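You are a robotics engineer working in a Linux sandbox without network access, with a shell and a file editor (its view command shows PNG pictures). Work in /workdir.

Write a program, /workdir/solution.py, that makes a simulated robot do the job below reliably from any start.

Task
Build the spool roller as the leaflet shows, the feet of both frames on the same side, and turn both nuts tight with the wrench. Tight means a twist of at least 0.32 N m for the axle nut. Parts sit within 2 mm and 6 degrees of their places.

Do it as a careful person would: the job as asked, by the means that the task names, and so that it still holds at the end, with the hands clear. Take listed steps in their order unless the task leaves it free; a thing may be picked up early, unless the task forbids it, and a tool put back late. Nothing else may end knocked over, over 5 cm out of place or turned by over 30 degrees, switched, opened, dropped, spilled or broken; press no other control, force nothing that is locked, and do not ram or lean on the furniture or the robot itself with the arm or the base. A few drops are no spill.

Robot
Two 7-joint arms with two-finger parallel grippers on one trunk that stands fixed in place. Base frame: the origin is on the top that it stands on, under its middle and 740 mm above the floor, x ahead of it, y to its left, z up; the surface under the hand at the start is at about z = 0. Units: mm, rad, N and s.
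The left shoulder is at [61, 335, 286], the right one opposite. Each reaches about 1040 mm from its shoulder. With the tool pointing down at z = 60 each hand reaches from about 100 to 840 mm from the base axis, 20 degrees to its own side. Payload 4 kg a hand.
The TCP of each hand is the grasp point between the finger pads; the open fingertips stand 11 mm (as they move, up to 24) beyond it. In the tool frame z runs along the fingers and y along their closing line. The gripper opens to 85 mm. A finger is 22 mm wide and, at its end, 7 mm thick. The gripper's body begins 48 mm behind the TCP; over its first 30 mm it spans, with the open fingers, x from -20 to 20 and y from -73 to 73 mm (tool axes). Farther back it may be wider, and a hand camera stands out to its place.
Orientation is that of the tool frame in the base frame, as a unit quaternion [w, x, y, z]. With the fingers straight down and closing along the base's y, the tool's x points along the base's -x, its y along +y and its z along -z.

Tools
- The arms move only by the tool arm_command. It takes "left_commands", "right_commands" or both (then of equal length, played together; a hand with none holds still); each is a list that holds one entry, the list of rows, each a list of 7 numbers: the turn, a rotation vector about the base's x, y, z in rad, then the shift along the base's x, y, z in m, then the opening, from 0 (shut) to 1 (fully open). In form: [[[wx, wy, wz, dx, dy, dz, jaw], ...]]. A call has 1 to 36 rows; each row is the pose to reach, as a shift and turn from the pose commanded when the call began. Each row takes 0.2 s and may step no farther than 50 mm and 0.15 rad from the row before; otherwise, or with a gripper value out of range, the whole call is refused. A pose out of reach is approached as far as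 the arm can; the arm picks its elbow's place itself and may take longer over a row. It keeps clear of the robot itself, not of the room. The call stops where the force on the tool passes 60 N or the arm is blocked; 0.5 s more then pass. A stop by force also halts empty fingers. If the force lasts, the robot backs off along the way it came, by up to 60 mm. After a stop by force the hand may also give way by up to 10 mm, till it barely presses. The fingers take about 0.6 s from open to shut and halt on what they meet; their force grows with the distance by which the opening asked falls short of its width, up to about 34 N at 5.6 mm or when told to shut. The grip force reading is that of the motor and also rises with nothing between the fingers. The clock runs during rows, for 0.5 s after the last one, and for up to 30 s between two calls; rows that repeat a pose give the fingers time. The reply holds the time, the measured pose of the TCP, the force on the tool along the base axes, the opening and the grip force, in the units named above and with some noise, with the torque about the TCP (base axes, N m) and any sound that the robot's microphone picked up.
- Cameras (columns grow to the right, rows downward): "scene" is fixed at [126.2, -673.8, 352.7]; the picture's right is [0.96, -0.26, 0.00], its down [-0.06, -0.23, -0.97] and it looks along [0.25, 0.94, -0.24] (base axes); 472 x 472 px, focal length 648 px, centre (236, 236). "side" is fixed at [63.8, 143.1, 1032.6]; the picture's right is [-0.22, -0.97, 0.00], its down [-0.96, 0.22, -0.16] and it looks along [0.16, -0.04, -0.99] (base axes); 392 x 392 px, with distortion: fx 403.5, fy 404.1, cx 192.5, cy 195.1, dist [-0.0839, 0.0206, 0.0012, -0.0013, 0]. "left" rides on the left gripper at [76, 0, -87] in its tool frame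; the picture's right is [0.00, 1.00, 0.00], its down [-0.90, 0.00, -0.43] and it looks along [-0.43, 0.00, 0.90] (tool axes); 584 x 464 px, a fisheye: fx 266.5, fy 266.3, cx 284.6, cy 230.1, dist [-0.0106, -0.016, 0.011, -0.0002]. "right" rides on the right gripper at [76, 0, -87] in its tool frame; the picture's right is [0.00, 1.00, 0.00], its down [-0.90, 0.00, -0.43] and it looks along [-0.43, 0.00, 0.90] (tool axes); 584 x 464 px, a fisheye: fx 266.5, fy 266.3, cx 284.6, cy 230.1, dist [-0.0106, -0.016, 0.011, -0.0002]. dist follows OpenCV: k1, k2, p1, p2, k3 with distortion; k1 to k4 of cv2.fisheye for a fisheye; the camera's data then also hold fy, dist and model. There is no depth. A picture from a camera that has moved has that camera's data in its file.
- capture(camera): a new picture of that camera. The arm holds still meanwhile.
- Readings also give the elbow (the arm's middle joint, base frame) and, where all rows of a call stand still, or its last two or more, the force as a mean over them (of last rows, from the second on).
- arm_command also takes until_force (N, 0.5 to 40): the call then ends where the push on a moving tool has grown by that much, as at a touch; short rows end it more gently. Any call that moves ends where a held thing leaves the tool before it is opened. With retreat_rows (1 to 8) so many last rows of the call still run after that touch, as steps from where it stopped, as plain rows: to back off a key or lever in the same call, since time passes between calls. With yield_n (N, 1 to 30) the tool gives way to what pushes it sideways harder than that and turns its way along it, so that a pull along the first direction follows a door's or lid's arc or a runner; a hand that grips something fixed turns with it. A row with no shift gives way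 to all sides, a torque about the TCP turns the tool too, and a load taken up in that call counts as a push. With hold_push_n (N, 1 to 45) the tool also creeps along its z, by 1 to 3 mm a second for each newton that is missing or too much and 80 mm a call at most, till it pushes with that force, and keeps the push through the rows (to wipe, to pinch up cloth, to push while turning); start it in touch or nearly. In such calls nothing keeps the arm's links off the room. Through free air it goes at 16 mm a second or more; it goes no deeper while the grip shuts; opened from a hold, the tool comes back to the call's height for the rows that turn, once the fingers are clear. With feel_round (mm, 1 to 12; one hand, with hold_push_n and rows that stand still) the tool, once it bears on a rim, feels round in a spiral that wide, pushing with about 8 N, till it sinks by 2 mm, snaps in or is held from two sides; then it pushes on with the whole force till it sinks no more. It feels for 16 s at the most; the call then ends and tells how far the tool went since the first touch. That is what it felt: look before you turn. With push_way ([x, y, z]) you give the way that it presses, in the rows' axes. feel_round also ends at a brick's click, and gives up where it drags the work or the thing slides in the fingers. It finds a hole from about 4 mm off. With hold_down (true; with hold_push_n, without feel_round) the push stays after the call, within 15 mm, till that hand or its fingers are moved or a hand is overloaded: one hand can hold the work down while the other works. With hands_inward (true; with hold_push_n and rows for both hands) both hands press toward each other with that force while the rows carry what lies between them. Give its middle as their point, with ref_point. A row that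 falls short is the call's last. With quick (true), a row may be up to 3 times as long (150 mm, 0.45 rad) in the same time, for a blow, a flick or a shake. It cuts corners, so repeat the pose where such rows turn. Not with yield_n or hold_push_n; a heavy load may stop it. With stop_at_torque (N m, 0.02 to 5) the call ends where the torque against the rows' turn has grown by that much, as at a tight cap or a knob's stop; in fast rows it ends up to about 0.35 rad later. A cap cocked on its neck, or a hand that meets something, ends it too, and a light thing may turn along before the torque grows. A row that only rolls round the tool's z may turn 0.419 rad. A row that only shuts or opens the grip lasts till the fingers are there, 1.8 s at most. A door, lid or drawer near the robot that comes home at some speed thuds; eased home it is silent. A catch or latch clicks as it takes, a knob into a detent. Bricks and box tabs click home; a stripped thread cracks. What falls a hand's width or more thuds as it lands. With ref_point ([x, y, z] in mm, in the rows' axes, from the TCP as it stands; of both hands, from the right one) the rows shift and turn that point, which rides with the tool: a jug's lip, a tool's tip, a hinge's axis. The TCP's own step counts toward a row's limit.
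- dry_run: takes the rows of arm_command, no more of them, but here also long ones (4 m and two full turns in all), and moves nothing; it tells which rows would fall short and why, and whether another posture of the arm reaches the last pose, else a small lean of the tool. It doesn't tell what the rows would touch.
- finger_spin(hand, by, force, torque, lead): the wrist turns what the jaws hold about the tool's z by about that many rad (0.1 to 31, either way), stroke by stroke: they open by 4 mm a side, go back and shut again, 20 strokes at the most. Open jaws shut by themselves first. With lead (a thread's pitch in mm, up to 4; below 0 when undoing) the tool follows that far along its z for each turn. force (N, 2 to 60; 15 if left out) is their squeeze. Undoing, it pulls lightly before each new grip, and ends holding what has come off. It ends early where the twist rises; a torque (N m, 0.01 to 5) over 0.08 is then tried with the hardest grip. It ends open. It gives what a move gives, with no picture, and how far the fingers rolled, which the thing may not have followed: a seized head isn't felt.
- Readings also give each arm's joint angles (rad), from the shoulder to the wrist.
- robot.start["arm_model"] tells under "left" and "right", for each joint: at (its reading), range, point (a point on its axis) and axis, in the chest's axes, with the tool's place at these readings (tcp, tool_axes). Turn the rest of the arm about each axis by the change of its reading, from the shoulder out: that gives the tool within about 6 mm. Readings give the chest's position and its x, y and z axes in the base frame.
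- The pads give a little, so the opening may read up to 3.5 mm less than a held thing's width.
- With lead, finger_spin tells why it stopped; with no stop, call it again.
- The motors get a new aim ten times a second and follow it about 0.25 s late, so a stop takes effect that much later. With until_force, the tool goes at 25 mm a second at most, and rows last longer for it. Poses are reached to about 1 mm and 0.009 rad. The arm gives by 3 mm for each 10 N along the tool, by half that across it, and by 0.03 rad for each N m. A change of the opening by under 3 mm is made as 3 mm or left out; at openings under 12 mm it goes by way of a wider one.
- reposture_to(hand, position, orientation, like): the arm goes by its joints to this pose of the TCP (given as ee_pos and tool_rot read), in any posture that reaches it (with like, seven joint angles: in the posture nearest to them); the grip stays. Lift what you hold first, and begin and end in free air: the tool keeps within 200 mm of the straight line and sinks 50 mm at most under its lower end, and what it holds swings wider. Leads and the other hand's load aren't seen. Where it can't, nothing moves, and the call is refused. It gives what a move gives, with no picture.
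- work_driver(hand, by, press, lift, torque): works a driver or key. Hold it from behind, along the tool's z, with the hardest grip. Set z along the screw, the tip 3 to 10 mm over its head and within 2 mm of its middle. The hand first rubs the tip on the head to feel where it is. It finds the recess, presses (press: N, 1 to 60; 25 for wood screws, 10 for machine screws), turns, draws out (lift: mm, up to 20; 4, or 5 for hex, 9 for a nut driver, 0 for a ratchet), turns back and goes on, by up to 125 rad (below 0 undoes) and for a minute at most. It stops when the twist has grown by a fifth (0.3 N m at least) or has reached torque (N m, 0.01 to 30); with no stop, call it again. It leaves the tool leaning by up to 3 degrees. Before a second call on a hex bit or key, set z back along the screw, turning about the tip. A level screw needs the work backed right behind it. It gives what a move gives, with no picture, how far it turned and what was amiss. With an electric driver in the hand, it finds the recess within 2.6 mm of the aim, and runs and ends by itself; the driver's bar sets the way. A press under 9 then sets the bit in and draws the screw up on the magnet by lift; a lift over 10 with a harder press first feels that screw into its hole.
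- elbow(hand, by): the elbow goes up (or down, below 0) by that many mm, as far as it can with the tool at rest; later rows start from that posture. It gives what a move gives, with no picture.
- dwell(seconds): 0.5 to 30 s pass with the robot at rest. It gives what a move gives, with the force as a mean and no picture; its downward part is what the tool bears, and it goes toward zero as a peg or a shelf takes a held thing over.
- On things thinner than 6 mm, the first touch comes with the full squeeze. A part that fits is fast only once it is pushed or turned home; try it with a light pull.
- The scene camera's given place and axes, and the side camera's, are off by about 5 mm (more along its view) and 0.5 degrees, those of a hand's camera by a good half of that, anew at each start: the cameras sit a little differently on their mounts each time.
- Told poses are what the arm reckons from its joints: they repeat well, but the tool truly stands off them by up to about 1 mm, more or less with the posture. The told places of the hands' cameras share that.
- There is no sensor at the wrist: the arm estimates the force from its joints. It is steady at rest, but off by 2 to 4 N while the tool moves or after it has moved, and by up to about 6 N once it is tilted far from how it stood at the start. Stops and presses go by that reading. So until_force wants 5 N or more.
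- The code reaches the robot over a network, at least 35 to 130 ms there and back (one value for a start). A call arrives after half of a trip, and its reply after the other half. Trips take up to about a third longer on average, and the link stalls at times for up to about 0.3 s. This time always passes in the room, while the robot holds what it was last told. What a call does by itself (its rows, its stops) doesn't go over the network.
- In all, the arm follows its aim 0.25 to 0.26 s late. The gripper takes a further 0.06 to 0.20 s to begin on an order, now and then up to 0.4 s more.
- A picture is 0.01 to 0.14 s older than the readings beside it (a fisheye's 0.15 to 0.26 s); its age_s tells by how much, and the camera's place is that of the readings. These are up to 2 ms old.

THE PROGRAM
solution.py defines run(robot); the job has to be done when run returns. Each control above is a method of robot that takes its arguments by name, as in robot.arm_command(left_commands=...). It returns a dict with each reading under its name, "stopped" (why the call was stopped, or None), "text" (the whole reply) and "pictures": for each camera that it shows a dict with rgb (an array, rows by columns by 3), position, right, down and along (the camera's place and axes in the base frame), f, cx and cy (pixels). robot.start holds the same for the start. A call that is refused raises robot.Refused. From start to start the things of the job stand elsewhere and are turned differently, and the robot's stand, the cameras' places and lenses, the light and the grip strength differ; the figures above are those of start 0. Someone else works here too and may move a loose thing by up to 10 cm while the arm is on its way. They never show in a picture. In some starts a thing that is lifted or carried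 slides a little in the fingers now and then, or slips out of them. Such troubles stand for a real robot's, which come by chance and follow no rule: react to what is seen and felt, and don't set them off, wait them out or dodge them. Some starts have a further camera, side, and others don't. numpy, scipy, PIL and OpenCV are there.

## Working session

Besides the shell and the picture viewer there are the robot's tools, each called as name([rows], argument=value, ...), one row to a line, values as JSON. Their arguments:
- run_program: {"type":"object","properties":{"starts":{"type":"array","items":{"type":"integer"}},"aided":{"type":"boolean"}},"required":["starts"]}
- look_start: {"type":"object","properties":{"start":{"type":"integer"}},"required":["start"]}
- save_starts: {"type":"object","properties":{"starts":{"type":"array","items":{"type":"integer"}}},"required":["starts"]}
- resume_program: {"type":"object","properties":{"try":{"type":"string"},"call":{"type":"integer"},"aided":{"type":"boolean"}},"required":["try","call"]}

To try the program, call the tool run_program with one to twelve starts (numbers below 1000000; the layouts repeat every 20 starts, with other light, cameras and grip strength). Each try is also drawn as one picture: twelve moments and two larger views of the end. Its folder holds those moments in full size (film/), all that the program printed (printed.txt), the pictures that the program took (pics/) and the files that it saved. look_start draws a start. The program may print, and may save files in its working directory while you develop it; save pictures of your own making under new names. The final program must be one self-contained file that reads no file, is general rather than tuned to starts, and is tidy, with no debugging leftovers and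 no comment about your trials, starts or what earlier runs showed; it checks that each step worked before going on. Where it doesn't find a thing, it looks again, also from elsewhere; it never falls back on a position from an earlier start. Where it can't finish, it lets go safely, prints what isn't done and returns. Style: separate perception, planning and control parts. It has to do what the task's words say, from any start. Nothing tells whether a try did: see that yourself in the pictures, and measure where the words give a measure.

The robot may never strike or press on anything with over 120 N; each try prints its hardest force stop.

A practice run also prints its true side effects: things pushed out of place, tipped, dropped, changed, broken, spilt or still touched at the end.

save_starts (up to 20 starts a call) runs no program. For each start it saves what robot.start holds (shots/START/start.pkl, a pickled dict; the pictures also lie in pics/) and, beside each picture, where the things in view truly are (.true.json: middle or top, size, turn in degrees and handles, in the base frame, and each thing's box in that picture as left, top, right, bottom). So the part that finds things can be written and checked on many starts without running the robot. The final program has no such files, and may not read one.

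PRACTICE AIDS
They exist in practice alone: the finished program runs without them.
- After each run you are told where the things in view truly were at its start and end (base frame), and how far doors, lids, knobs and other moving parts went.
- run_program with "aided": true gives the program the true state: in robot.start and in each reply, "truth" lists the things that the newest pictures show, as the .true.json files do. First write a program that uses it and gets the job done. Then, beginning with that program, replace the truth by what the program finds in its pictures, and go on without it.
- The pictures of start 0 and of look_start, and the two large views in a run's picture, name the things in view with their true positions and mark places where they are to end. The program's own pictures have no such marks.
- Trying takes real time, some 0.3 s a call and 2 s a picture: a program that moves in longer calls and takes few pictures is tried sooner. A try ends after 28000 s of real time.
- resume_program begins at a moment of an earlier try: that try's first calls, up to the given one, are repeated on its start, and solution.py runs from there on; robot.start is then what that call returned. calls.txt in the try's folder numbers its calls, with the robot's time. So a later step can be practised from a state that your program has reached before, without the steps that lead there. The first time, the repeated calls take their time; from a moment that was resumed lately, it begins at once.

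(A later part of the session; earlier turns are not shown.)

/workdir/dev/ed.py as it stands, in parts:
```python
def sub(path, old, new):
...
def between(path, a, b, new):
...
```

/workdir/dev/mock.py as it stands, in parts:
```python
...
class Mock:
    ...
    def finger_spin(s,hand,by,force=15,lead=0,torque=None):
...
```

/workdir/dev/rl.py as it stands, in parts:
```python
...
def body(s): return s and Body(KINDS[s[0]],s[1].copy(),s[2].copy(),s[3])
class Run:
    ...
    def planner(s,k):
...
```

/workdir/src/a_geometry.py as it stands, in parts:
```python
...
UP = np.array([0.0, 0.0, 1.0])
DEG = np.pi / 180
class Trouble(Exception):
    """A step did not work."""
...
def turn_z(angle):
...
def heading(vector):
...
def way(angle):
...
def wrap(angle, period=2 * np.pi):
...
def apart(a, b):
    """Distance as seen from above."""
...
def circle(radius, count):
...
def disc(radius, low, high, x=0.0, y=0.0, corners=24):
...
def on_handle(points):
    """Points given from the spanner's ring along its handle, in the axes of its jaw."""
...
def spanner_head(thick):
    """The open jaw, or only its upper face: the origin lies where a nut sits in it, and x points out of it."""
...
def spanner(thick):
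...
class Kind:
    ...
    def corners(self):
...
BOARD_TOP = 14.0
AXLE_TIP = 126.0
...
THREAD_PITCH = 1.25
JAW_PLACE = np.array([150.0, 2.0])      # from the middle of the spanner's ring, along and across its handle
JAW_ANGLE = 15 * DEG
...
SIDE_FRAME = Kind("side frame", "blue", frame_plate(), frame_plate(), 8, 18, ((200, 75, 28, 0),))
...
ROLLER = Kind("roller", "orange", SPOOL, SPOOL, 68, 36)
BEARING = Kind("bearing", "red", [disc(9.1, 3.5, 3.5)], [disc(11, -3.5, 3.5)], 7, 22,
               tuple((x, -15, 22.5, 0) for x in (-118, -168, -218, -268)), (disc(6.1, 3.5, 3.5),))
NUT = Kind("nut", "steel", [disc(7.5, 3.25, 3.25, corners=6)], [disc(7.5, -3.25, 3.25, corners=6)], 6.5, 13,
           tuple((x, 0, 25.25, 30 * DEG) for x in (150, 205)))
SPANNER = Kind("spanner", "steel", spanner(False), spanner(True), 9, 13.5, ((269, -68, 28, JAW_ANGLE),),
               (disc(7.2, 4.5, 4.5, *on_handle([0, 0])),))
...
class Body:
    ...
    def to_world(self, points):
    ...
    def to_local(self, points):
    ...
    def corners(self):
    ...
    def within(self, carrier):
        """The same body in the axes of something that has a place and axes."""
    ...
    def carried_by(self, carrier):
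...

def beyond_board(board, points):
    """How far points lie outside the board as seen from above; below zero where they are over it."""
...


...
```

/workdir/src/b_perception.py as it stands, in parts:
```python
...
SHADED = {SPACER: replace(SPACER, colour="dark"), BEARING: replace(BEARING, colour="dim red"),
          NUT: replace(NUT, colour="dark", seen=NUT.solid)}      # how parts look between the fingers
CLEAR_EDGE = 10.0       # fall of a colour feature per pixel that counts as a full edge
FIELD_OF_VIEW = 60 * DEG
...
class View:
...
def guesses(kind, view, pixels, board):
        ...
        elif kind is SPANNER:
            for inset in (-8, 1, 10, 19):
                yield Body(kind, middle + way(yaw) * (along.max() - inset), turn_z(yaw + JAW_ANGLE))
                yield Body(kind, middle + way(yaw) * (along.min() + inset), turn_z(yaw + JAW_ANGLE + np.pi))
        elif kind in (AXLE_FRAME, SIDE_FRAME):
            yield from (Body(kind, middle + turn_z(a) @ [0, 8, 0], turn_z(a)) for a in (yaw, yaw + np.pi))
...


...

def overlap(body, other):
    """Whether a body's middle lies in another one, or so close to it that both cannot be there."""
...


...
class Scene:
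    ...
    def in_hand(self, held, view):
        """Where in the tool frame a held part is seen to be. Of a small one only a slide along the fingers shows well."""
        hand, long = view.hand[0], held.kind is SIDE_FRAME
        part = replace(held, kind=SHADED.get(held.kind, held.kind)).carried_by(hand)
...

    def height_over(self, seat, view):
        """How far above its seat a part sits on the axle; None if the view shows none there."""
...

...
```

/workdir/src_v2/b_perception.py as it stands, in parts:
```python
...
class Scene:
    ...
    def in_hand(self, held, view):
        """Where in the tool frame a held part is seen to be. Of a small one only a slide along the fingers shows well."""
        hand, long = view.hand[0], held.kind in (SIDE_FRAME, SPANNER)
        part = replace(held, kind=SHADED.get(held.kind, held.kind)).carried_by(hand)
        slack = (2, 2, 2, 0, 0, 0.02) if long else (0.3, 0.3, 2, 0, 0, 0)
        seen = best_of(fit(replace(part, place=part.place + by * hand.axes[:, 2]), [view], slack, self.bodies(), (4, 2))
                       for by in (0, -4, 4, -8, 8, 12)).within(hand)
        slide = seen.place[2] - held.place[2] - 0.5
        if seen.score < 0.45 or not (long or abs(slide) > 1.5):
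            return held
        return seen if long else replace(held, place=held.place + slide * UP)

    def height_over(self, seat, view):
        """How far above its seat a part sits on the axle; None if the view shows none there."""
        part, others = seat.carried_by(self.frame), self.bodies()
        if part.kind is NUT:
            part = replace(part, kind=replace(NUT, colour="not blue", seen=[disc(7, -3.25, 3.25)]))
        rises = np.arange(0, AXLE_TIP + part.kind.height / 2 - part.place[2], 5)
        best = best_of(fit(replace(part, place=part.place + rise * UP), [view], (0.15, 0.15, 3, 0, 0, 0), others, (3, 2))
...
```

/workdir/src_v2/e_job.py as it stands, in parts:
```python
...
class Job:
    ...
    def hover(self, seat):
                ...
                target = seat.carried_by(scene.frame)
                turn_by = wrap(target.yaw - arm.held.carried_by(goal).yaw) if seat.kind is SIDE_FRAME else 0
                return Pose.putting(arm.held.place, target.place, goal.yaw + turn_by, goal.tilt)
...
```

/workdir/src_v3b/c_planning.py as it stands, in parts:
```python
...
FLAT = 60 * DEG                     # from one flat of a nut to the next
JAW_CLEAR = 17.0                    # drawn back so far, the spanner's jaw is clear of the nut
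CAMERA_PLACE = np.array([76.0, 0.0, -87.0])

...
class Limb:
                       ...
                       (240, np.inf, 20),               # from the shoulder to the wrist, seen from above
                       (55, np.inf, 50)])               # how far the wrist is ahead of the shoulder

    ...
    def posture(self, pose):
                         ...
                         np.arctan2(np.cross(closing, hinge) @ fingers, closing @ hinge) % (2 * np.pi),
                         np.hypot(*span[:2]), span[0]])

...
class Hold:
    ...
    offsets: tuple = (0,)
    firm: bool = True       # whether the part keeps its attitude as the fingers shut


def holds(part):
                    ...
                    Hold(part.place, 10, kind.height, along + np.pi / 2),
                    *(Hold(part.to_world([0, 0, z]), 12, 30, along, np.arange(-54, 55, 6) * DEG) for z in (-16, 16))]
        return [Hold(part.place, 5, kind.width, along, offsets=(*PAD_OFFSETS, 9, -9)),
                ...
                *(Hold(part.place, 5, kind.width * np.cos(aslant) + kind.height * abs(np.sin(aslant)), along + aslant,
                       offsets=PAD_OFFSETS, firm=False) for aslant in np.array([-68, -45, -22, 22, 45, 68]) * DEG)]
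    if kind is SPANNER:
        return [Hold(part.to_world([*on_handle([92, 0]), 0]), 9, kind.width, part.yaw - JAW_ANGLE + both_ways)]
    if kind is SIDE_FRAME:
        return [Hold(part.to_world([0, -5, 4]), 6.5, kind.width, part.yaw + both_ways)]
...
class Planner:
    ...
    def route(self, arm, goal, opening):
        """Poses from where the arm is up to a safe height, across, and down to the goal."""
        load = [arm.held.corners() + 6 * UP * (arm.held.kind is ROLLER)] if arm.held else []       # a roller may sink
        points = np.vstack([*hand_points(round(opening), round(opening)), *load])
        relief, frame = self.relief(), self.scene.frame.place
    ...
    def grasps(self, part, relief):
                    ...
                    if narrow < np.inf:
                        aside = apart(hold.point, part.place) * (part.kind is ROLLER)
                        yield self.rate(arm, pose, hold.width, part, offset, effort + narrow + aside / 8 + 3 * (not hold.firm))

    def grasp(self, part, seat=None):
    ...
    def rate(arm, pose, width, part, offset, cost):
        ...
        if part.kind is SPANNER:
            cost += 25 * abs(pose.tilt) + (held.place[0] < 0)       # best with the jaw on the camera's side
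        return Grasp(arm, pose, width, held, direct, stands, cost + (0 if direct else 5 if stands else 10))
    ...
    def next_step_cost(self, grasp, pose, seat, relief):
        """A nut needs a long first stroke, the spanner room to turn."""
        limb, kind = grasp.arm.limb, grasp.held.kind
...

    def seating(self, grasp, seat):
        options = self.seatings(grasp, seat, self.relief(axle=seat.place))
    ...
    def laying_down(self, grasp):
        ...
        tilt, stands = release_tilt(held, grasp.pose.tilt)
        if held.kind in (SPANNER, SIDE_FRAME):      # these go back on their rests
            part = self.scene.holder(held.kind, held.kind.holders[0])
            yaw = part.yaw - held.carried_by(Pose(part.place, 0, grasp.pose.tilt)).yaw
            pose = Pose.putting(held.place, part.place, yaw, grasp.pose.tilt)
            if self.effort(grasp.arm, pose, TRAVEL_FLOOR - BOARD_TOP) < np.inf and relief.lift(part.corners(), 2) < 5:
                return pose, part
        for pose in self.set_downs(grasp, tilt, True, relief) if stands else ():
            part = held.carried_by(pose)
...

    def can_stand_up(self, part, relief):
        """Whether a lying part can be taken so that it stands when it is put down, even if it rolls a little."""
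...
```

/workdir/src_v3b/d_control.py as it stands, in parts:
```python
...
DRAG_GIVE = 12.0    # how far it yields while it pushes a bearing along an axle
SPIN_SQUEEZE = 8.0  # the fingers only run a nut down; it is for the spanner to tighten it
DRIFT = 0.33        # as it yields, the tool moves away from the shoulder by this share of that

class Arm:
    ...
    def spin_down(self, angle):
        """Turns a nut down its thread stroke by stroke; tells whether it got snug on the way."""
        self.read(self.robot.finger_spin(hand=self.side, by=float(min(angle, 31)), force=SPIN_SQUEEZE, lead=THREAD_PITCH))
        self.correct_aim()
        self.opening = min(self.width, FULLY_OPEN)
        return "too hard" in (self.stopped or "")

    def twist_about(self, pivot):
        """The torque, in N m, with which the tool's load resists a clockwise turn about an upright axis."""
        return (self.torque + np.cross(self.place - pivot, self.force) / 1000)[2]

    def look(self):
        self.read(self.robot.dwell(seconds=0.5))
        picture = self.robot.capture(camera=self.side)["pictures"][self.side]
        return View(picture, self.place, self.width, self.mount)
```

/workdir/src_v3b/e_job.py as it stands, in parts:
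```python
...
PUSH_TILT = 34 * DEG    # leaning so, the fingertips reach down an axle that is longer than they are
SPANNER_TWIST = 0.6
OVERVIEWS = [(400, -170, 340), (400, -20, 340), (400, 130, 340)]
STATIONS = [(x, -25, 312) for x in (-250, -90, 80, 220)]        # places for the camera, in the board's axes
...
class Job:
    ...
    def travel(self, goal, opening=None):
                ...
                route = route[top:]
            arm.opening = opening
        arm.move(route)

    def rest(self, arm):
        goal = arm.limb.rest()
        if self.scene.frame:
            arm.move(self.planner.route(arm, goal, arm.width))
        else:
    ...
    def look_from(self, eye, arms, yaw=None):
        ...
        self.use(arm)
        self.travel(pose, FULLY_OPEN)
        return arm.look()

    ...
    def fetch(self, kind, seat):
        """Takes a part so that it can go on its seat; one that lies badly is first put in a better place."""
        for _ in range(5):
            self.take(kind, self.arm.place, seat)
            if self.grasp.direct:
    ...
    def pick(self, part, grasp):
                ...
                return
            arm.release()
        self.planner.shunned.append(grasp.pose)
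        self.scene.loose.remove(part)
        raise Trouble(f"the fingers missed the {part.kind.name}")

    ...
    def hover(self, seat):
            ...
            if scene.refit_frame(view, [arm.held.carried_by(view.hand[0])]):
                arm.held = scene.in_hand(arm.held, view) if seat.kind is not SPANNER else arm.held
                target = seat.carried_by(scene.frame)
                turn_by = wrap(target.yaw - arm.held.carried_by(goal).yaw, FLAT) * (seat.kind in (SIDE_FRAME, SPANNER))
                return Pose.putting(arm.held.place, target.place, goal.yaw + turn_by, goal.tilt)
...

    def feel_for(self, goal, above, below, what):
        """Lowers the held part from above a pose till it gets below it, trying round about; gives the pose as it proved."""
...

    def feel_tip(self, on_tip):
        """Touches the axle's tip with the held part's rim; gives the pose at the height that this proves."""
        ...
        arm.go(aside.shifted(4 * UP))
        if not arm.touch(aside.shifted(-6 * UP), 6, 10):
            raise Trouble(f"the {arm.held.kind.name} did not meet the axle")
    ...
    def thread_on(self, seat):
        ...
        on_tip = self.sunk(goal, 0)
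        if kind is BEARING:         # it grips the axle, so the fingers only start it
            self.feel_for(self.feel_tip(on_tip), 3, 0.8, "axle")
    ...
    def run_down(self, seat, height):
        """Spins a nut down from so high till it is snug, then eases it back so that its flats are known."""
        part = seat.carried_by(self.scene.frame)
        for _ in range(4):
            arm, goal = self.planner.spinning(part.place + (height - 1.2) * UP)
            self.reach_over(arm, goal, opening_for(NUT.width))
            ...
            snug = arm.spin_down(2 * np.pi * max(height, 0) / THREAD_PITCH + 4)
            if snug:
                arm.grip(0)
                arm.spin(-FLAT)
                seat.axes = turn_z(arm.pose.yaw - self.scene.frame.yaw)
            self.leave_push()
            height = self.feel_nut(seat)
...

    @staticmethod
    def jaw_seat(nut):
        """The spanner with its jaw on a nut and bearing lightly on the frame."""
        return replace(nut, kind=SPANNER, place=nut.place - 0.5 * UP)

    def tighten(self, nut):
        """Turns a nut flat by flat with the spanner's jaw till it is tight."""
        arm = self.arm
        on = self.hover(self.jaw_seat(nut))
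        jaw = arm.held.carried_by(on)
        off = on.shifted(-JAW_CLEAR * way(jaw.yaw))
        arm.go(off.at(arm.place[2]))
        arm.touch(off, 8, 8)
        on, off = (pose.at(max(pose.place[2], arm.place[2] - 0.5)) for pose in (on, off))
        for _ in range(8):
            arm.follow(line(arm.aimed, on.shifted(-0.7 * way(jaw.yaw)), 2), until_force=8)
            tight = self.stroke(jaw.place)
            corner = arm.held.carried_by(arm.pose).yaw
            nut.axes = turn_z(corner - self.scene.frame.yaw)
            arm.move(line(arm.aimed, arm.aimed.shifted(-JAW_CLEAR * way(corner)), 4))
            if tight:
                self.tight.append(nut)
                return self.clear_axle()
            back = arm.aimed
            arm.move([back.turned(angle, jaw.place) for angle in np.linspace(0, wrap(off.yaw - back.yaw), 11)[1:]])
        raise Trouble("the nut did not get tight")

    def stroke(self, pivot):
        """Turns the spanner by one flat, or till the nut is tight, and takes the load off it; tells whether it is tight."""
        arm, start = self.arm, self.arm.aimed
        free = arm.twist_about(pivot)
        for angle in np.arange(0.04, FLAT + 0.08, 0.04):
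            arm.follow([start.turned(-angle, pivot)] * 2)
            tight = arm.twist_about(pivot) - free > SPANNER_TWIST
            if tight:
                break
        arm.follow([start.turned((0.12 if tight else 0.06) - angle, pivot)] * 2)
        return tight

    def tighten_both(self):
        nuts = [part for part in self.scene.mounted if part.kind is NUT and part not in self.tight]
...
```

```bash
cd /workdir && python - <<'E'
import sys; sys.path.insert(0,'dev')
from ed import *
# ---- geometry
sub('a',"((269, -68, 28, JAW_ANGLE),)","((269, -67, 28, JAW_ANGLE),)")
# ---- perception
sub('b','''          NUT: replace(NUT, colour="dark", seen=NUT.solid)}      # how parts look between the fingers
''','''          NUT: replace(NUT, colour="dark", seen=NUT.solid),
          SPANNER: replace(SPANNER, colour="hue", seen=spanner_head(False), holes=())}      # parts between the fingers
NUT_ON_FRAME = replace(NUT, colour="not blue", seen=[disc(7.1, 3.25, 3.25)])       # however it is turned
''')
sub('b','''def overlap(body, other):''','''def nut_on_frame(nut, view, others):
    """A nut as seen from above on the side frame, or None: its corners show as a sixfold swell of its outline."""
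    seen = fit(replace(nut, kind=NUT_ON_FRAME), [view], (1.5, 1.5, 0, 0, 0, 0), others)
    ring, radii, top = circle(1, 72), np.arange(5.6, 8.9, 0.2), seen.place + NUT.height / 2 * UP
    profiles = view.sample(NUT_ON_FRAME.colour, view.project(top + radii[:, None, None] * ring))
    falls = np.maximum(-np.diff(profiles, axis=0), 0) ** 2
    outline = radii[:-1] @ falls / np.maximum(falls.sum(axis=0), 1e-6)
    trust = np.minimum(np.sqrt(falls.sum(axis=0)) / 5, 1) * view.shows(top + 8.5 * ring, others)
    waves = np.array([np.ones(len(ring))] + [wave(k * heading(ring.T)) for k in (1, 2, 6) for wave in (np.cos, np.sin)])
    swell = np.linalg.lstsq((waves * trust).T, outline * trust, rcond=None)[0][-2:]
    if seen.score < 0.4 or np.linalg.norm(swell) < 0.15:
        return None
    return Body(NUT, seen.place, turn_z(heading(swell) / 6))


def overlap(body, other):''')
between('b','''        hand, long = view.hand[0], held.kind is SIDE_FRAME''','''    def height_over''','''        hand, long = view.hand[0], held.kind in (SIDE_FRAME, SPANNER)
        part = replace(held, kind=SHADED.get(held.kind, held.kind)).carried_by(hand)
        slack = (2, 2, 2, 0, 0, 0.02 * (held.kind is SIDE_FRAME)) if long else (0.3, 0.3, 2, 0, 0, 0)
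        seen = best_of(fit(replace(part, place=part.place + by * hand.axes[:, 2]), [view], slack, self.bodies(), (4, 2))
                       for by in (0, -4, 4, -8, 8, 12)).within(hand)
        slide = seen.place[2] - held.place[2] - 0.5
        if seen.score < 0.42 or not (long or abs(slide) > 1.5):
            return held
        return replace(seen, kind=held.kind) if long else replace(held, place=held.place + slide * UP)

    def follow_top(self, view, others, top=None):
        """The side frame on the axles, which shows how the work sways and turns under the spanner."""
        top = top or next(part for part in self.mounted if part.kind is SIDE_FRAME).carried_by(self.frame)
        return fit(top, [view], (3, 3, 0, 0, 0, 0.03), others, (12, 6, 3, 2))

''')
# ---- control
sub('d','''SPIN_SQUEEZE = 8.0  # the fingers only run a nut down; it is for the spanner to tighten it
''','''WIND_UP = 0.03      # how far it yields to a twist, for each N m
SPIN_SQUEEZE = 10.0
SPIN_TWIST = 0.06   # the fingers only run a nut down; it is for the spanner to tighten it
''')
between('d','''        self.read(self.robot.finger_spin(''','''    def look(self):''','''        self.read(self.robot.finger_spin(hand=self.side, by=float(min(angle, 31)), force=SPIN_SQUEEZE,
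                                         torque=SPIN_TWIST, lead=THREAD_PITCH))
        self.correct_aim()
        self.opening = min(self.width, FULLY_OPEN)
        return any(words in (self.stopped or "") for words in ("twist", "too hard"))

    def twist_at(self, pose):
        """Goes to a pose close by; gives the twist against turning clockwise, in N m, by the torque and by the lag."""
        self.follow([pose] * 2)
        return (self.torque[2] + wrap(self.pose.yaw - self.aimed.yaw) / WIND_UP) / 2

''')
# ---- planning
sub('c','''JAW_CLEAR = 17.0                    # drawn back so far, the spanner's jaw is clear of the nut
''','''STROKE = 58 * DEG                   # the longest pull of the spanner
JAW_CLEAR = 21.0                    # drawn back so far, its jaw is clear of the nut
''')
sub('c','''                       (55, np.inf, 50)])               # how far the wrist is ahead of the shoulder''','''                       (175, np.inf, 40),               # the same from the other arm's shoulder
                       (55, np.inf, 50)])               # how far the wrist is ahead of the shoulder''')
sub('c','''np.hypot(*span[:2]), span[0]])''','''np.hypot(*span[:2]), np.hypot(span[0], span[1] + 2 * self.shoulder[1]), span[0]])''')
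sub('c','''        return [Hold(part.to_world([*on_handle([92, 0]), 0]), 9, kind.width, part.yaw - JAW_ANGLE + both_ways)]
''','''        return [Hold(on_spanner(part, station), depth, width, handle_heading(part) + both_ways, cost=cost + 3 * (depth < 9))
                for station, width, cost in ((92, kind.width, 0), (80, 12.5, 1), (68, 12, 2)) for depth in (9, 3.5)]
''')
sub('c','''    firm: bool = True       # whether the part keeps its attitude as the fingers shut
''','''    cost: float = 0.0       # by which it is worse than the part's best hold
''')
sub('c','''                    *(Hold(part.to_world([0, 0, z]), 12, 30, along, np.arange(-54, 55, 6) * DEG) for z in (-16, 16))]''','''                    *(Hold(part.to_world([0, 0, z]), 12, 30, along, np.arange(-54, 55, 6) * DEG, cost=2) for z in (-16, 16))]''')
sub('c','offsets=PAD_OFFSETS, firm=False)','offsets=PAD_OFFSETS, cost=3)')
sub('c','''                        aside = apart(hold.point, part.place) * (part.kind is ROLLER)
                        yield self.rate(arm, pose, hold.width, part, offset, effort + narrow + aside / 8 + 3 * (not hold.firm))
''','''                        yield self.rate(arm, pose, hold.width, part, offset, effort + narrow + hold.cost)
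''')
sub('a','''def beyond_board(board, points):''','''def on_spanner(body, station):
    """The point of a spanner's handle that lies so far from its ring."""
    return body.to_world([*on_handle([station, 0]), 0])


def handle_heading(body):
    return heading(on_spanner(body, 1) - on_spanner(body, 0))


def beyond_board(board, points):''')
sub('c','''            cost += 25 * abs(pose.tilt) + (held.place[0] < 0)       # best with the jaw on the camera's side''','''            cost += 12 * abs(pose.tilt) + 12 * (held.place[0] < 0)      # the jaw belongs on the camera's side''')
sub('c','''        load = [arm.held.corners() + 6 * UP * (arm.held.kind is ROLLER)] if arm.held else []       # a roller may sink
''','''        load = [arm.held.corners() + SAG.get(arm.held.kind, 0) * UP] if arm.held else []
''')
sub('c','''CAMERA_PLACE =''','''SAG = {ROLLER: 6, SPANNER: 10}      # by how much these may come to hang lower than they were taken
CAMERA_PLACE =''')
between('c','''        """A nut needs a long first stroke''','''    def seating(self''','''        """A nut needs a long first stroke. The spanner needs room to turn, and best comes along the frame, which tips least so."""
        limb, kind = grasp.arm.limb, grasp.held.kind
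        if kind is NUT:
            return abs(limb.roll(pose) - WOUND_UP)
        if kind is SPANNER:
            handle = np.array([on_spanner(grasp.held, station) for station in range(-10, 130, 4)])
            approach = grasp.held.carried_by(pose).yaw
            swept = [pose.turned(-angle, seat.place).shifted(-back * way(approach - angle))
                     for angle in np.linspace(-0.1, STROKE + 0.1, 6) for back in (0, JAW_CLEAR)]
            return 3 * abs(np.sin(approach - self.scene.frame.yaw)) + max(
                np.inf if relief.lift(p.to_world(handle), 16) > 0
                else limb.strain(p) + relief.room(p, grasp.width, grasp.width + 16)[0] for p in swept)
        return 0.0

''')
between('c','''        if held.kind in (SPANNER, SIDE_FRAME):      # these go back''','''        for pose in self.set_downs(grasp, tilt, True''','''        if held.kind in (SPANNER, SIDE_FRAME):      # these go back on their rests
            pose = self.back_on_rests(grasp)
            part = held.carried_by(pose)
            if self.effort(grasp.arm, pose, TRAVEL_FLOOR - BOARD_TOP) < np.inf and relief.lift(part.corners(), 2) < 7:
                return pose, part
''')
sub('c','''    def can_stand_up(self''','''    def back_on_rests(self, grasp):
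        held, tilt = grasp.held, grasp.pose.tilt
        home, level = self.scene.holder(held.kind, held.kind.holders[0]), held.carried_by(Pose(np.zeros(3), 0, tilt))
        if held.kind is SPANNER:        # either side up
            return Pose.putting(on_spanner(held, 80), on_spanner(home, 80), handle_heading(home) - handle_heading(level), tilt)
        return Pose.putting(held.place, home.place, home.yaw - level.yaw, tilt)

    def can_stand_up(self''')
sub('b','''            for inset in (-8, 1, 10, 19):
                yield Body(kind, middle + way(yaw) * (along.max() - inset), turn_z(yaw + JAW_ANGLE))
                yield Body(kind, middle + way(yaw) * (along.min() + inset), turn_z(yaw + JAW_ANGLE + np.pi))
''','''            for inset, end, side in itertools.product((-8, 1, 10, 19), (1, -1), (1, -1)):      # turned over, it is mirrored
                axes = turn_z(heading(end * long)) @ np.diag([1, side, 1])
                yield Body(kind, middle + axes @ [max(end * along) - inset, JAW_PLACE[1], 0], axes @ turn_z(JAW_ANGLE))
''')
# ---- job
sub('e','''SPANNER_TWIST = 0.6
''','''JAW_LIFT = 1.5          # the spanner's jaw goes so far above the nut's middle, to be clear of the frame
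TIGHT = 0.6             # N m; well over what the task asks, as the twist is felt only roughly
''')
sub('e','''        self.travel(pose, FULLY_OPEN)
        return arm.look()''','''        self.travel(pose, None if arm.held else FULLY_OPEN)
        return arm.look()''')
sub('e','''            arm.opening = opening
        arm.move(route)
''','''            arm.opening = opening
        try:
            arm.move(route)
        except Trouble:
            self.planner.shunned.append(goal)
            raise
''')
sub('e','''                arm.held = scene.in_hand(arm.held, view) if seat.kind is not SPANNER else arm.held
''','''                arm.held = scene.in_hand(arm.held, view)
''')
sub('e','''* (seat.kind in (SIDE_FRAME, SPANNER))''','''* (seat.kind is SIDE_FRAME)''')
sub('e','''turn_by = wrap(target.yaw - arm.held.carried_by(goal).yaw, FLAT)''','''turn_by = wrap(target.yaw - arm.held.carried_by(goal).yaw)''')
between('e','''    def feel_for(self''','''    def feel_tip(''','''    def feel_for(self, goal, below):
        """Lowers the held part to a pose, trying round about till it gets so far below; gives that pose, or None."""
        arm = self.arm
        for probe in PROBES:
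            trial = goal.shifted(turn_z(goal.yaw) @ probe)
            arm.go(trial.shifted(6 * UP))
            arm.go(trial.shifted(3 * UP))       # the felt force jumps as the arm turns from rising to sinking
            arm.touch(trial.shifted(-(below + 4) * UP), 7, 7)
            if arm.place[2] < goal.place[2] - below:
                return trial
            arm.rise(3)
        return None

''')
sub('e','''        if not arm.touch(aside.shifted(-6 * UP), 6, 10):''','''        if not arm.touch(aside.shifted(-6 * UP), 7, 10):''')
between('e','''        if kind is BEARING:         # it grips the axle''','''        arm.release()
        self.clear_axle()

    def clear_axle''','''        start = self.feel_for(self.feel_tip(on_tip), 0.8) if kind in (BEARING, NUT) else self.feel_for(on_tip, 7)
        if kind is BEARING:         # it grips the axle, maybe unfelt: the fingers only start it, and never draw it back
            if start is None:
                arm.go(on_tip.at(arm.place[2]))
            arm.press(arm.aimed if start else on_tip, 20)
        elif start is None:
            raise Trouble(f"the {kind.name} does not go on the axle")
        elif kind is NUT:           # one long stroke starts it on the thread
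            arm.nudge(-1.3 * UP)
            arm.spin(arm.roll - UNWOUND)
        else:
            goal = start.at(goal.place[2])
            arm.touch(goal.at(max(goal.place[2] - 4, LOWEST_OVER_AXLE)), 8, 10)
            if kind is ROLLER and arm.place[2] > goal.place[2] + 3.5:
                arm.rise(3)
                if self.feel_for(goal.shifted(6 * UP), 2.5) is None:
                    raise Trouble("the roller does not go on its bearing")
''')
sub('e','''        """Spins a nut down from so high till it is snug, then eases it back so that its flats are known."""''','''        """Spins a nut down from so high till it is snug."""''')
sub('e','''        for _ in range(4):
            arm, goal = self.planner.spinning(part.place + (height - 1.2) * UP)''','''        for _ in range(5):
            arm, goal = self.planner.spinning(part.place + (height - 1.2) * UP)''')
sub('e','''            if snug:
                arm.grip(0)
                arm.spin(-FLAT)
                seat.axes = turn_z(arm.pose.yaw - self.scene.frame.yaw)
''','')
between('e','''    @staticmethod
    def jaw_seat(nut):''','''    def tighten_both''','''    @staticmethod
    def jaw_seat(nut):
        """The spanner with its jaw on a nut."""
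        return replace(nut, kind=SPANNER, place=nut.place + JAW_LIFT * UP)

    def jaw_pose(self, nut, back, aside=0.0):
        """The pose that has the jaw so far short of a nut, and open along the nut's x."""
        held, tilt = self.arm.held, self.grasp.pose.tilt
        yaw = nut.yaw - held.carried_by(Pose(nut.place, 0, tilt)).yaw
        return Pose.putting(held.place, nut.to_world([-back, aside, JAW_LIFT]), yaw, tilt)

    def look_at_jaw(self):
        """A view, and the spanner as it shows there."""
        view = self.arm.look()
        self.arm.held = self.scene.in_hand(self.arm.held, view)
        return view, self.arm.held.carried_by(view.hand[0])

    def line_up(self, seat):
        """Holds the jaw over the way onto a nut, square to its flats; gives the side frame and, in its axes, the nut."""
        scene = self.scene
        for _ in range(6):
            on = self.planner.seating(self.grasp, self.jaw_seat(seat).carried_by(scene.frame))
            approach = self.grasp.held.carried_by(on).yaw
            self.travel(self.sunk(on.shifted(-JAW_CLEAR * way(approach)), AXLE_TIP - TRAVEL_FLOOR - SAG[SPANNER]))
            view, jaw = self.look_at_jaw()
            if np.linalg.norm(self.arm.held.place - self.grasp.held.place) > 4.5:
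                raise Trouble("the spanner has moved in the fingers")
            if not scene.refit_frame(view, [jaw]):
                self.find_frame_again()
                continue
            nut, top = nut_on_frame(seat.carried_by(scene.frame), view, [jaw]), scene.follow_top(view, [jaw])
            if nut is None or top.score < 0.45:
                self.planner.shunned.append(on)
                continue
            askew = wrap(nut.yaw - approach, FLAT)
            seat.axes = turn_z(nut.yaw - scene.frame.yaw)
            if abs(askew) < 5 * DEG:
                return top, replace(nut, axes=turn_z(approach + askew)).within(top)
        raise Trouble("the nut's flats could not be made out")

    def follow_nut(self, top, nut, back):
        """The side frame as it is seen now, and whether the nut on it is so far out in front of the jaw."""
        view, jaw = self.look_at_jaw()
        top = self.scene.follow_top(view, [jaw], top)
        miss = jaw.to_local(nut.carried_by(top).place) - [back, 0, -JAW_LIFT]
        return top, top.score > 0.4 and np.all(abs(miss) < [2.2, 2.2, 3.2])

    def slide_on(self, top, nut, aside):
        """Slides the jaw onto a nut, watching that the work is not pushed away instead; tells whether it went on."""
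        arm = self.arm
        arm.go(self.jaw_pose(nut.carried_by(top), JAW_CLEAR), 6)
        top, _ = self.follow_nut(top, nut, JAW_CLEAR)
        stations = {back: self.jaw_pose(nut.carried_by(top), back, aside) for back in (17, 11, 6, 0.8)}
        arm.go(stations.pop(17))
        for back, pose in stations.items():
            arm.follow(line(arm.aimed, pose, 1.4), until_force=10)
            if not self.follow_nut(top, nut, back)[1]:
                self.planner.shunned.append(pose)
                return False
        return True

    def stroke(self, top, nut):
        """Pulls the spanner till the nut is tight or the stroke ends, and eases off; tells whether it is tight."""
        arm, start, pivot, step = self.arm, self.arm.aimed, nut.carried_by(top).place, 0.025
        free = np.mean([arm.twist_at(start) for _ in range(3)])
        twists, seen, tight = [0.0, 0.0], top, False
        for count, angle in enumerate(np.arange(step, STROKE, step)):
            twists.append(arm.twist_at(start.turned(-angle, pivot)) - free)
            tight = np.mean(twists[-3:]) > TIGHT or twists[-1] > 1.25 * TIGHT
            if tight or count % 4 == 3:
                seen, on_nut = self.follow_nut(seen, nut, 0.8)
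                dragged = wrap(top.yaw - seen.yaw) > 3.5 * DEG      # the board takes no more twist than this
                if tight or dragged or not on_nut:
                    tight = (tight and on_nut) or (dragged and np.mean(twists[-3:]) > 0.75 * TIGHT)
                    break
        arm.twist_at(start.turned(0.045 + 0.05 * twists[-1] - angle, pivot))
        return tight

    def tighten(self, seat):
        """Turns a nut with the spanner's jaw, stroke by stroke, till it is tight."""
        arm = self.arm
        for aside in (0, 0.5, -0.5) * 4:
            top, nut = self.line_up(seat)
            tight = self.slide_on(top, nut, aside) and self.stroke(top, nut)
            self.tight += [seat] * bool(tight)
            arm.move(line(arm.aimed, arm.aimed.shifted(-JAW_CLEAR * way(arm.held.carried_by(arm.pose).yaw)), 3))
            if tight:
                return
        raise Trouble("the nut did not get tight")

''')
E
./build.sh && python -c "import solution" && sed -n '/def tighten_both/,/all of it/p' src/e_job.py; cat dev/mock.py
```

```text
1992 solution.py
    def tighten_both(self):
        nuts = [part for part in self.scene.mounted if part.kind is NUT and part not in self.tight]
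        if nuts:
            self.fetch(SPANNER, self.jaw_seat(nuts[0]))
            for nut in nuts:
                self.tighten(nut)
            self.lay_down()

    # ---------------------------------------------------------------- all of it
"""kinematic mock with flat rendering, for logic tests"""
from ds import *
import time,traceback
S=globals(); src(S,'a-e'); DRIFT=0
KN={'axle spacer':SPACER,'flanged roller':ROLLER}
COL={'board':(205,170,120),'axle frame':(60,190,180),'side frame':(60,90,220),'spacer':(225,205,50),'roller':(240,130,30),'bearing':(140,140,145),'nut':(150,150,158),'spanner':(150,150,158)}
def layout(s,rng):
    th={}
    for f in glob.glob(f'/workdir/shots/{s}/pics/*.true.json'):
        for t in json.load(open(f))['things']: th[(t['name'],tuple(t.get('centre',[0])))]=t
    if s<12 and os.path.exists(f'/workdir/runs/008_start{100+s}/truth.pkl'):
        for t in views008(S,100+s)[2]:
            if not any(k[0]==t['name'] and apart(k[1],t['centre'])<5 for k in th): th[(t['name'],tuple(t['centre']))]=t
    T=list(th.values()); af=[t for t in T if t['name']=='axle frame'][0]; yaw=af['yaw']*DEG
    c=np.array(af['centre'])+turn_z(yaw)@[0,9,0]; sc=Scene()
    sc.board=Body(BOARD,at_height(c,7),turn_z(yaw)); sc.frame=Body(AXLE_FRAME,at_height(c,18),turn_z(yaw))
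    for k in (BEARING,NUT,SIDE_FRAME,SPANNER): sc.loose+=[sc.holder(k,h) for h in k.holders]
    for t in T:
        if t['name'] in KN:
            k=KN[t['name']]; p=np.array(t['centre']); A=np.eye(3)
            if abs(t['tilt']-90)<45:
                A=turn_z((t['yaw']+(90 if k is SPACER else 0))*DEG)@turn_y(t['tilt']*DEG)
                if k is SPACER: p[2]=6.5 if p[2]<10 else 20.5
            sc.loose.append(Body(k,p,A))
    while len(sc.parts(SPACER))<4: sc.loose.append(Body(SPACER,at_height(sc.board.to_world([-307,88,0]),4),np.eye(3)))
    lf=[t for t in T if 'leaflet' in t['name']]
    if lf: a=lf[0]['yaw']*DEG; back=way(a+np.pi/2); sc.leaflet=Slope(at_height(lf[0]['centre'],0)-back*(96.5-0),back,1.73,210)
    else: back=way(yaw+np.pi/2); sc.leaflet=Slope(at_height(c,0)+150*back,back,1.73,210)
    for r in sc.parts(ROLLER):
        if not r.upright:
            d=max((r.corners()-sc.leaflet.foot)@back-r.corners()[:,2]/1.73)
            if d>0: sc.leaflet.foot=sc.leaflet.foot+back*d
    return sc
class Mock:
    class Refused(Exception): pass
    def __init__(s,n,seed=0,chaos=0):
        s.rng=np.random.default_rng(seed); s.sc=layout(n,s.rng); st=pickle.load(open(f'/workdir/shots/{n}/start.pkl','rb')); s.chaos=chaos
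        s.t=0; s.calls=0; s.pics=0; s.H={}; s.on={0:[],1:[]}; s.tight={}; s.warned=set(); s.turned={}
        for h in('left','right'):
            R=Rotation.from_quat(np.roll(st[h+'_tool_rot'],-1)).as_matrix()
            s.H[h]=dict(p=np.array(st[h+'_ee_pos']),R=R,w=85.,held=None,limb=Limb(st['arm_model'][h],st['chest position']),tq=0.)
        s.pic={h:dict(st['pictures'][h]) for h in s.H}; s.start=dict(st); s.start.update(s.reply()); s.start['pictures']={h:s.shot(h,False) for h in s.H}
    def pose(s,h): d=s.H[h]; return Pose(d['p'],heading(d['R'][:,1])-np.pi/2,np.arctan2(d['R'][2,0],-d['R'][2,2]))
    def reply(s,stopped=None):
        r={'stopped':stopped,'t':round(s.t,1),'text':''}
        for h,d in s.H.items():
            j=(d['limb'].roll(s.pose(h))-np.pi)*(1 if h=='right' else -1)
            r.update({h+'_ee_pos':d['p']+s.rng.normal(0,.1,3),h+'_tool_rot':np.roll(Rotation.from_matrix(d['R']).as_quat(),1).round(3),h+'_gripper_width':d['w'],h+'_wrist_force':[0,0,0],h+'_wrist_torque':[0,0,d['tq']],h+'_joint angles':[0]*6+[j],h+'_finger_force':0})
        return r
    def warn(s,m):
        if m[:14] not in s.warned: print('   !!',m,'t',round(s.t))
        s.warned.add(m[:14])
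    def axle(s,p):
        for i,x in enumerate(AXLE_X):
            if apart(s.sc.frame.to_world([x,0,0]),p)<1.6: return i
    def stack(s,i,b):
        L=[o for o in s.on[i] if o is not b]; n=len(L); return STEPS[n][1]
    def rest_z(s,b):
        if b.kind is SIDE_FRAME and s.axle(b.to_world([50,0,0])) is not None: return 112
        i=s.axle(b.place)
        if b.kind is SPANNER and any(apart(s.sc.frame.to_world([x,0,0]),b.place)<20 for x in AXLE_X): return 119
        if i is not None and b.kind is NUT: return 127.25-1.25*s.turned.get(i,0)/6.283
        if i is None and b.kind is NUT and b.place[2]>120 and any(apart(s.sc.frame.to_world([x,0,0]),b.place)<9 for x in AXLE_X): return 129.25
        if i is not None: return s.stack(i,b)
        if b.kind is SPANNER and apart(b.place,s.sc.holder(SPANNER,SPANNER.holders[0]).place)<3: return 28
        if any(apart(s.sc.frame.to_world([x,0,0]),b.place)<9 for x in AXLE_X) and b.place[2]>120: return 126+b.kind.height/2
        if any(apart(s.sc.holder(b.kind,h).place,b.place)<2 for h in b.kind.holders): return b.kind.holders[0][2]
        return b.place[2]-b.corners()[:,2].min()+floor_under(s.sc.board,b.place)
    def drop(s,b,far=0):
        if far:
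            R=Relief(s.sc,[],without=b); sp=[p for p,r in R.free_spots(20 if b.kind in(SPACER,NUT,BEARING) else 42) if apart(p,b.place)<far]
            if not sp: return
            b.place=at_height(sp[s.rng.integers(len(sp))],50)
        if abs(b.axes[2,2])>0.75: b.axes=turn_z(b.yaw)
        i=s.axle(b.place); ax=[0,1] if b.kind is SIDE_FRAME and s.rest_z(b)==112 else [] if i is None or b.kind is SPANNER else [i]
        for k in ax:
            if b not in s.on[k]: s.on[k].append(b)
        if ax and b.kind is not SIDE_FRAME: b.place=at_height(s.sc.frame.to_world([AXLE_X[i],0,0]),b.place[2])
        b.place=at_height(b.place,max(b.place[2],125) if ax and b.kind is BEARING else s.rest_z(b))
    def arm_command(s,until_force=None,stop_at_torque=None,ref_point=None,**k):
        (key,(rows,)),=k.items(); h=key.split('_')[0]; d=s.H[h]; s.calls+=1; s.t+=.6
        if not 1<=len(rows)<=36: raise s.Refused('rows')
        p0,R0=d['p'].copy(),d['R'].copy(); last=np.zeros(6); ref=np.zeros(3) if ref_point is None else np.array(ref_point)
        for r in rows:
            r=np.array(r); dw=turn_vector(turn(r[:3])@turn(last[:3]).T); ds=np.linalg.norm(r[3:6]-last[3:6])*1000
            roll=np.linalg.norm(np.cross(unit(dw),d['R'][:,2]))<.02 and ds<.01
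            if ds>50 or np.linalg.norm(dw)>(.419 if roll else .15) or not 0<=r[6]<=1: raise s.Refused(f'step {ds} {dw}')
            last=r[:6]; s.t+=max(.2,ds/25 if until_force else 0); rho=d['limb'].roll(s.pose(h)); zb=d['p'][2]
            d['p']=p0+ref+r[3:6]*1000-turn(r[:3])@ref; d['R']=turn(r[:3])@R0; P=s.pose(h); q=d['limb'].posture(P)
            if not(245<q[0]<733) or not 10*DEG<q[3]<350*DEG or abs(q[3]-rho)>1: s.warn(f'reach {h} {q} {P}')
            w=r[6]*85; b=d['held']
            if b and w>d['w']: d['held']=None; s.drop(b[0]); b=None
            if not b and w<d['w']:
                for o in s.sc.loose:
                    c=(o.corners()-P.place)@P.axes; m=(abs(c[:,0])<11)&(c[:,2]<finger_reach(20))&(c[:,2]>-12)
                    l=(o.place-P.place)@P.axes
                    if o.kind is SPANNER: l=(o.to_world([*on_handle([92,0]),0])-P.place)@P.axes
                    ok=abs(l[1])<8 and abs(l[0])<11 and c[:,2].min()<finger_reach(20)-2 and c[:,2].max()>0 and not(o.kind not in (NUT,) and any(o in v for v in s.on.values()))
                    if ok:
                        ww={SPANNER:13.2,SIDE_FRAME:18}.get(o.kind,32 if o.kind is ROLLER and not o.upright and np.ptp(c[:,1])<45 else np.ptp(c[:,1]))
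                        if w<ww: b=d['held']=(o,o.within(P)); b[1].place[1]=np.round(l[1]/5)*5*(o.kind is SIDE_FRAME); d['w']=ww; break
            if not b: d['w']=w
            stop=None
            if b:
                o=b[0]; n=b[1].carried_by(P); o.place,o.axes=n.place,n.axes; i=s.axle(o.place)
                if o.kind is NUT and i is not None and o.place[2]<128.5:
                    s.turned[i]=s.turned.get(i,0)-dw[2]
                    if s.turned[i]>38: s.turned[i]=38; stop='torque'
                if o.kind is SPANNER and i is not None and o.place[2]<123:
                    s.tight[i]=max(s.tight.get(i,0),d['tq']); d['tq']=max(d['tq']-dw[2],0)
                else: d['tq']=0
                z=s.rest_z(o)
                if o.place[2]<z-.01 and d['p'][2]<zb-.01:
                    if until_force: d['p'][2]+=z-o.place[2]; o.place[2]=z; stop='force'
                    elif o.place[2]<z-7: s.warn(f'unguarded {o.kind.name}')
                if s.chaos and o.place[2]>140 and s.rng.random()<s.chaos*.01 and o.kind not in(SIDE_FRAME,SPANNER):
                    print('   ~ slip',o.kind.name); d['held']=None; d['w']=0; s.drop(o,130); return s.reply('slipped')
            else:
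                e=P.to_world([-11*(P.tilt>.1),0,finger_reach(d['w'])]); i=s.axle(e)
                if i is not None and d['w']<(24 if s.on[i] and s.on[i][-1].kind is ROLLER else 12) and s.on[i]:
                    o=s.on[i][-1]; low=126 if d['w']<8 else (s.rest_z(o) if o.kind is NUT else s.stack(i,o))+o.kind.height/2
                    if e[2]<low:
                        d['p'][2]+=low-e[2]; e[2]=low; stop='force'
                        if not until_force: s.warn('unguarded push')
                    o.place[2]=min(o.place[2],e[2]-o.kind.height/2)
            if P.place[2]<300:
                f,u=(s.pose(h).to_world(x[::3]) for x in hand_points(round(d['w']),round(d['w']))); pts=np.vstack([f,u])
                if (s.sc.leaflet.heights(pts,265)>pts[:,2]).any(): s.warn('hits leaflet/table')
                for o in s.sc.bodies():
                    if b and o is b[0] or (o.kind is not BOARD and apart(o.place,P.place)>250): continue
                    l=o.to_local(pts[pts[:,2]<127])
                    for pr in o.kind.solid:
                        if len(l) and (np.max(l@pr.normals.T-pr.offsets,axis=1)<-.7).any(): s.warn(f'hits {o.kind.name} {P}')
            if stop: return s.reply(stop)
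        if s.chaos and not d['held'] and 110<d['p'][2]<130 and s.rng.random()<.05*s.chaos:
            o=min(s.sc.loose,key=lambda o:apart(o.place,d['p']))
            if not any(o in v for v in s.on.values()) and o.kind not in(SIDE_FRAME,SPANNER): print('   ~ moved',o.kind.name); s.drop(o,100)
        return s.reply()
    def finger_spin(s,hand,by,force=15,lead=0,torque=None):
        d=s.H[hand]; i=s.axle(d['p']); s.calls+=1; s.t+=by*4
        if i is None or not s.on[i] or s.on[i][-1].kind is not NUT: return s.reply('the grip shut on nothing')
        o=s.on[i][-1]; t=min(by,38-s.turned.get(i,0)); s.turned[i]=s.turned.get(i,0)+t; o.place[2]=s.rest_z(o); d['p'][2]-=t*lead/6.283; d['w']=21.
        P=s.pose(hand); d['R']=turn_z(1.5-d['limb'].roll(P))@d['R']
        return s.reply('it turns too hard, or the strokes slip' if t<by else None)
    def dwell(s,seconds): s.t+=seconds+.1; s.calls+=1; return s.reply()
    def shot(s,h,draw=True):
        d=s.H[h]; A=np.array([[0,1,0],[-.9033,0,-.429],[-.429,0,.9033]])@d['R'].T
        pic=dict(s.pic[h],position=d['p']+d['R']@CAMERA_PLACE,right=A[0],down=A[1],along=A[2])
        if not draw: return pic
        v=View(pic,d['p'],d['w'],Mount(pic,d['p'],d['R'])); im=np.full((464*2,584*2,3),(150,155,160),np.uint8); jobs=[]
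        def add(b,pr,col,bias=0):
            o=pr.outline; n=np.maximum((np.linalg.norm(np.roll(o,-1,0)-o,axis=1)/15).astype(int),1)
            o=np.vstack([a+(c-a)*np.arange(k)[:,None]/k for a,c,k in zip(o,np.roll(o,-1,0),n)])
            W=b.to_world(np.vstack([np.c_[o,o[:,0]*0+z] for z in(pr.low,pr.high)]))
            if (unit(W-v.eye)@v.axes[2]).max()>.3: jobs.append((W[:,2].max()+bias-100*(pr is PLANK),W,col))
        for b in s.sc.bodies():
            for pr in b.kind.solid if b.kind is not SPANNER else b.kind.seen:
                if pr in AXLES:
                    for z in range(4,108,4): add(b,disc(4,z,z+4,pr.outline[:,0].mean()),(130,130,135),-.1)
                elif b.kind is ROLLER and pr.high-pr.low>50:
                    add(b,pr,(225,120,28))
                else: add(b,pr,(60,60,60) if pr in NEST or pr in FIXTURES else COL[b.kind.name],-3*(pr in NEST))
            if b.kind is BEARING: add(b,b.kind.seen[0],(150,45,50),.01); add(b,b.kind.holes[0],(140,140,145),.02)
            if b.kind is SPANNER: add(b,b.kind.holes[0],COL['board'],.02)
            if b.kind is SPACER and b.upright: add(b,disc(4.2,4,4),(110,95,30),.02)
        for pr in v.hand[0].kind.solid[:6]: add(v.hand[0],pr,(30,30,30),-17 if pr.high>15 else 0)
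        for _,W,col in sorted(jobs,key=lambda j:j[0]):
            cv2.fillConvexPoly(im,cv2.convexHull(np.round((v.project(W)*2+.5)*16).astype(np.int32)),col,cv2.LINE_8,4)
        pic['rgb']=cv2.resize(im,(584,464),interpolation=cv2.INTER_AREA); return pic
    def capture(s,camera): s.pics+=1; s.last=s.shot(camera); return {'pictures':{camera:s.last}}
if __name__=='__main__':
    chaos=float(os.environ.get('CHAOS',0))
    for n in [int(a) for a in sys.argv[1:]]:
        m=Mock(n%20,n,chaos); find_leaflet=lambda v,b:replace(m.sc.leaflet,half_width=255); t0=time.time(); print('== layout',n,flush=True)
        _pick=Job.pick; log=[]
        def pick(self,part,g): log.append(f'{g.arm.side[0]}:{part.kind.name[:4]}{"" if g.direct else "*"}'+(f'/{g.pose.tilt/DEG:.0f}' if g.pose.tilt else '')); _pick(self,part,g)
        Job.pick=pick
        if 'hooked' not in S:
            hooked=1; _g=Planner.grasp; _h=Scene.height_over; _i=Scene.in_hand
            def g_(self,part,seat=None):
                try: return _g(self,part,seat)
                except Trouble: print('   fail',part.kind.name,part.place,part.axes[:,2],min(m.sc.parts(part.kind),key=lambda o:apart(o.place,part.place)).place); raise
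            def h_(self,seat,view): h=_h(self,seat,view); log.append('h-' if h is None else 'h%.1f'%h); return h
            def i_(self,held,view):
                r=held; t=[d['held'][1] for d in m.H.values() if d['held']][0]; log.append('i%.1f>%.1f'%(np.linalg.norm((held.place-t.place)[:2]),np.linalg.norm((r.place-t.place)[:2]))); return r
            Planner.grasp=g_; Scene.height_over=h_; Scene.in_hand=i_
        try: run(m)
        except SystemExit: pass
        except Exception: traceback.print_exc()
        Job.pick=_pick
        if hasattr(m,'last'): cv2.imwrite('/workdir/pics/mock.png',m.last['rgb'][...,::-1])
        print('  ',' '.join(log)); print('   t %.0f calls %d pics %d cpu %.0f'%(m.t,m.calls,m.pics,time.time()-t0),[[round(b.place[2]) for b in v] for v in m.on.values()],m.tight,flush=True)
```

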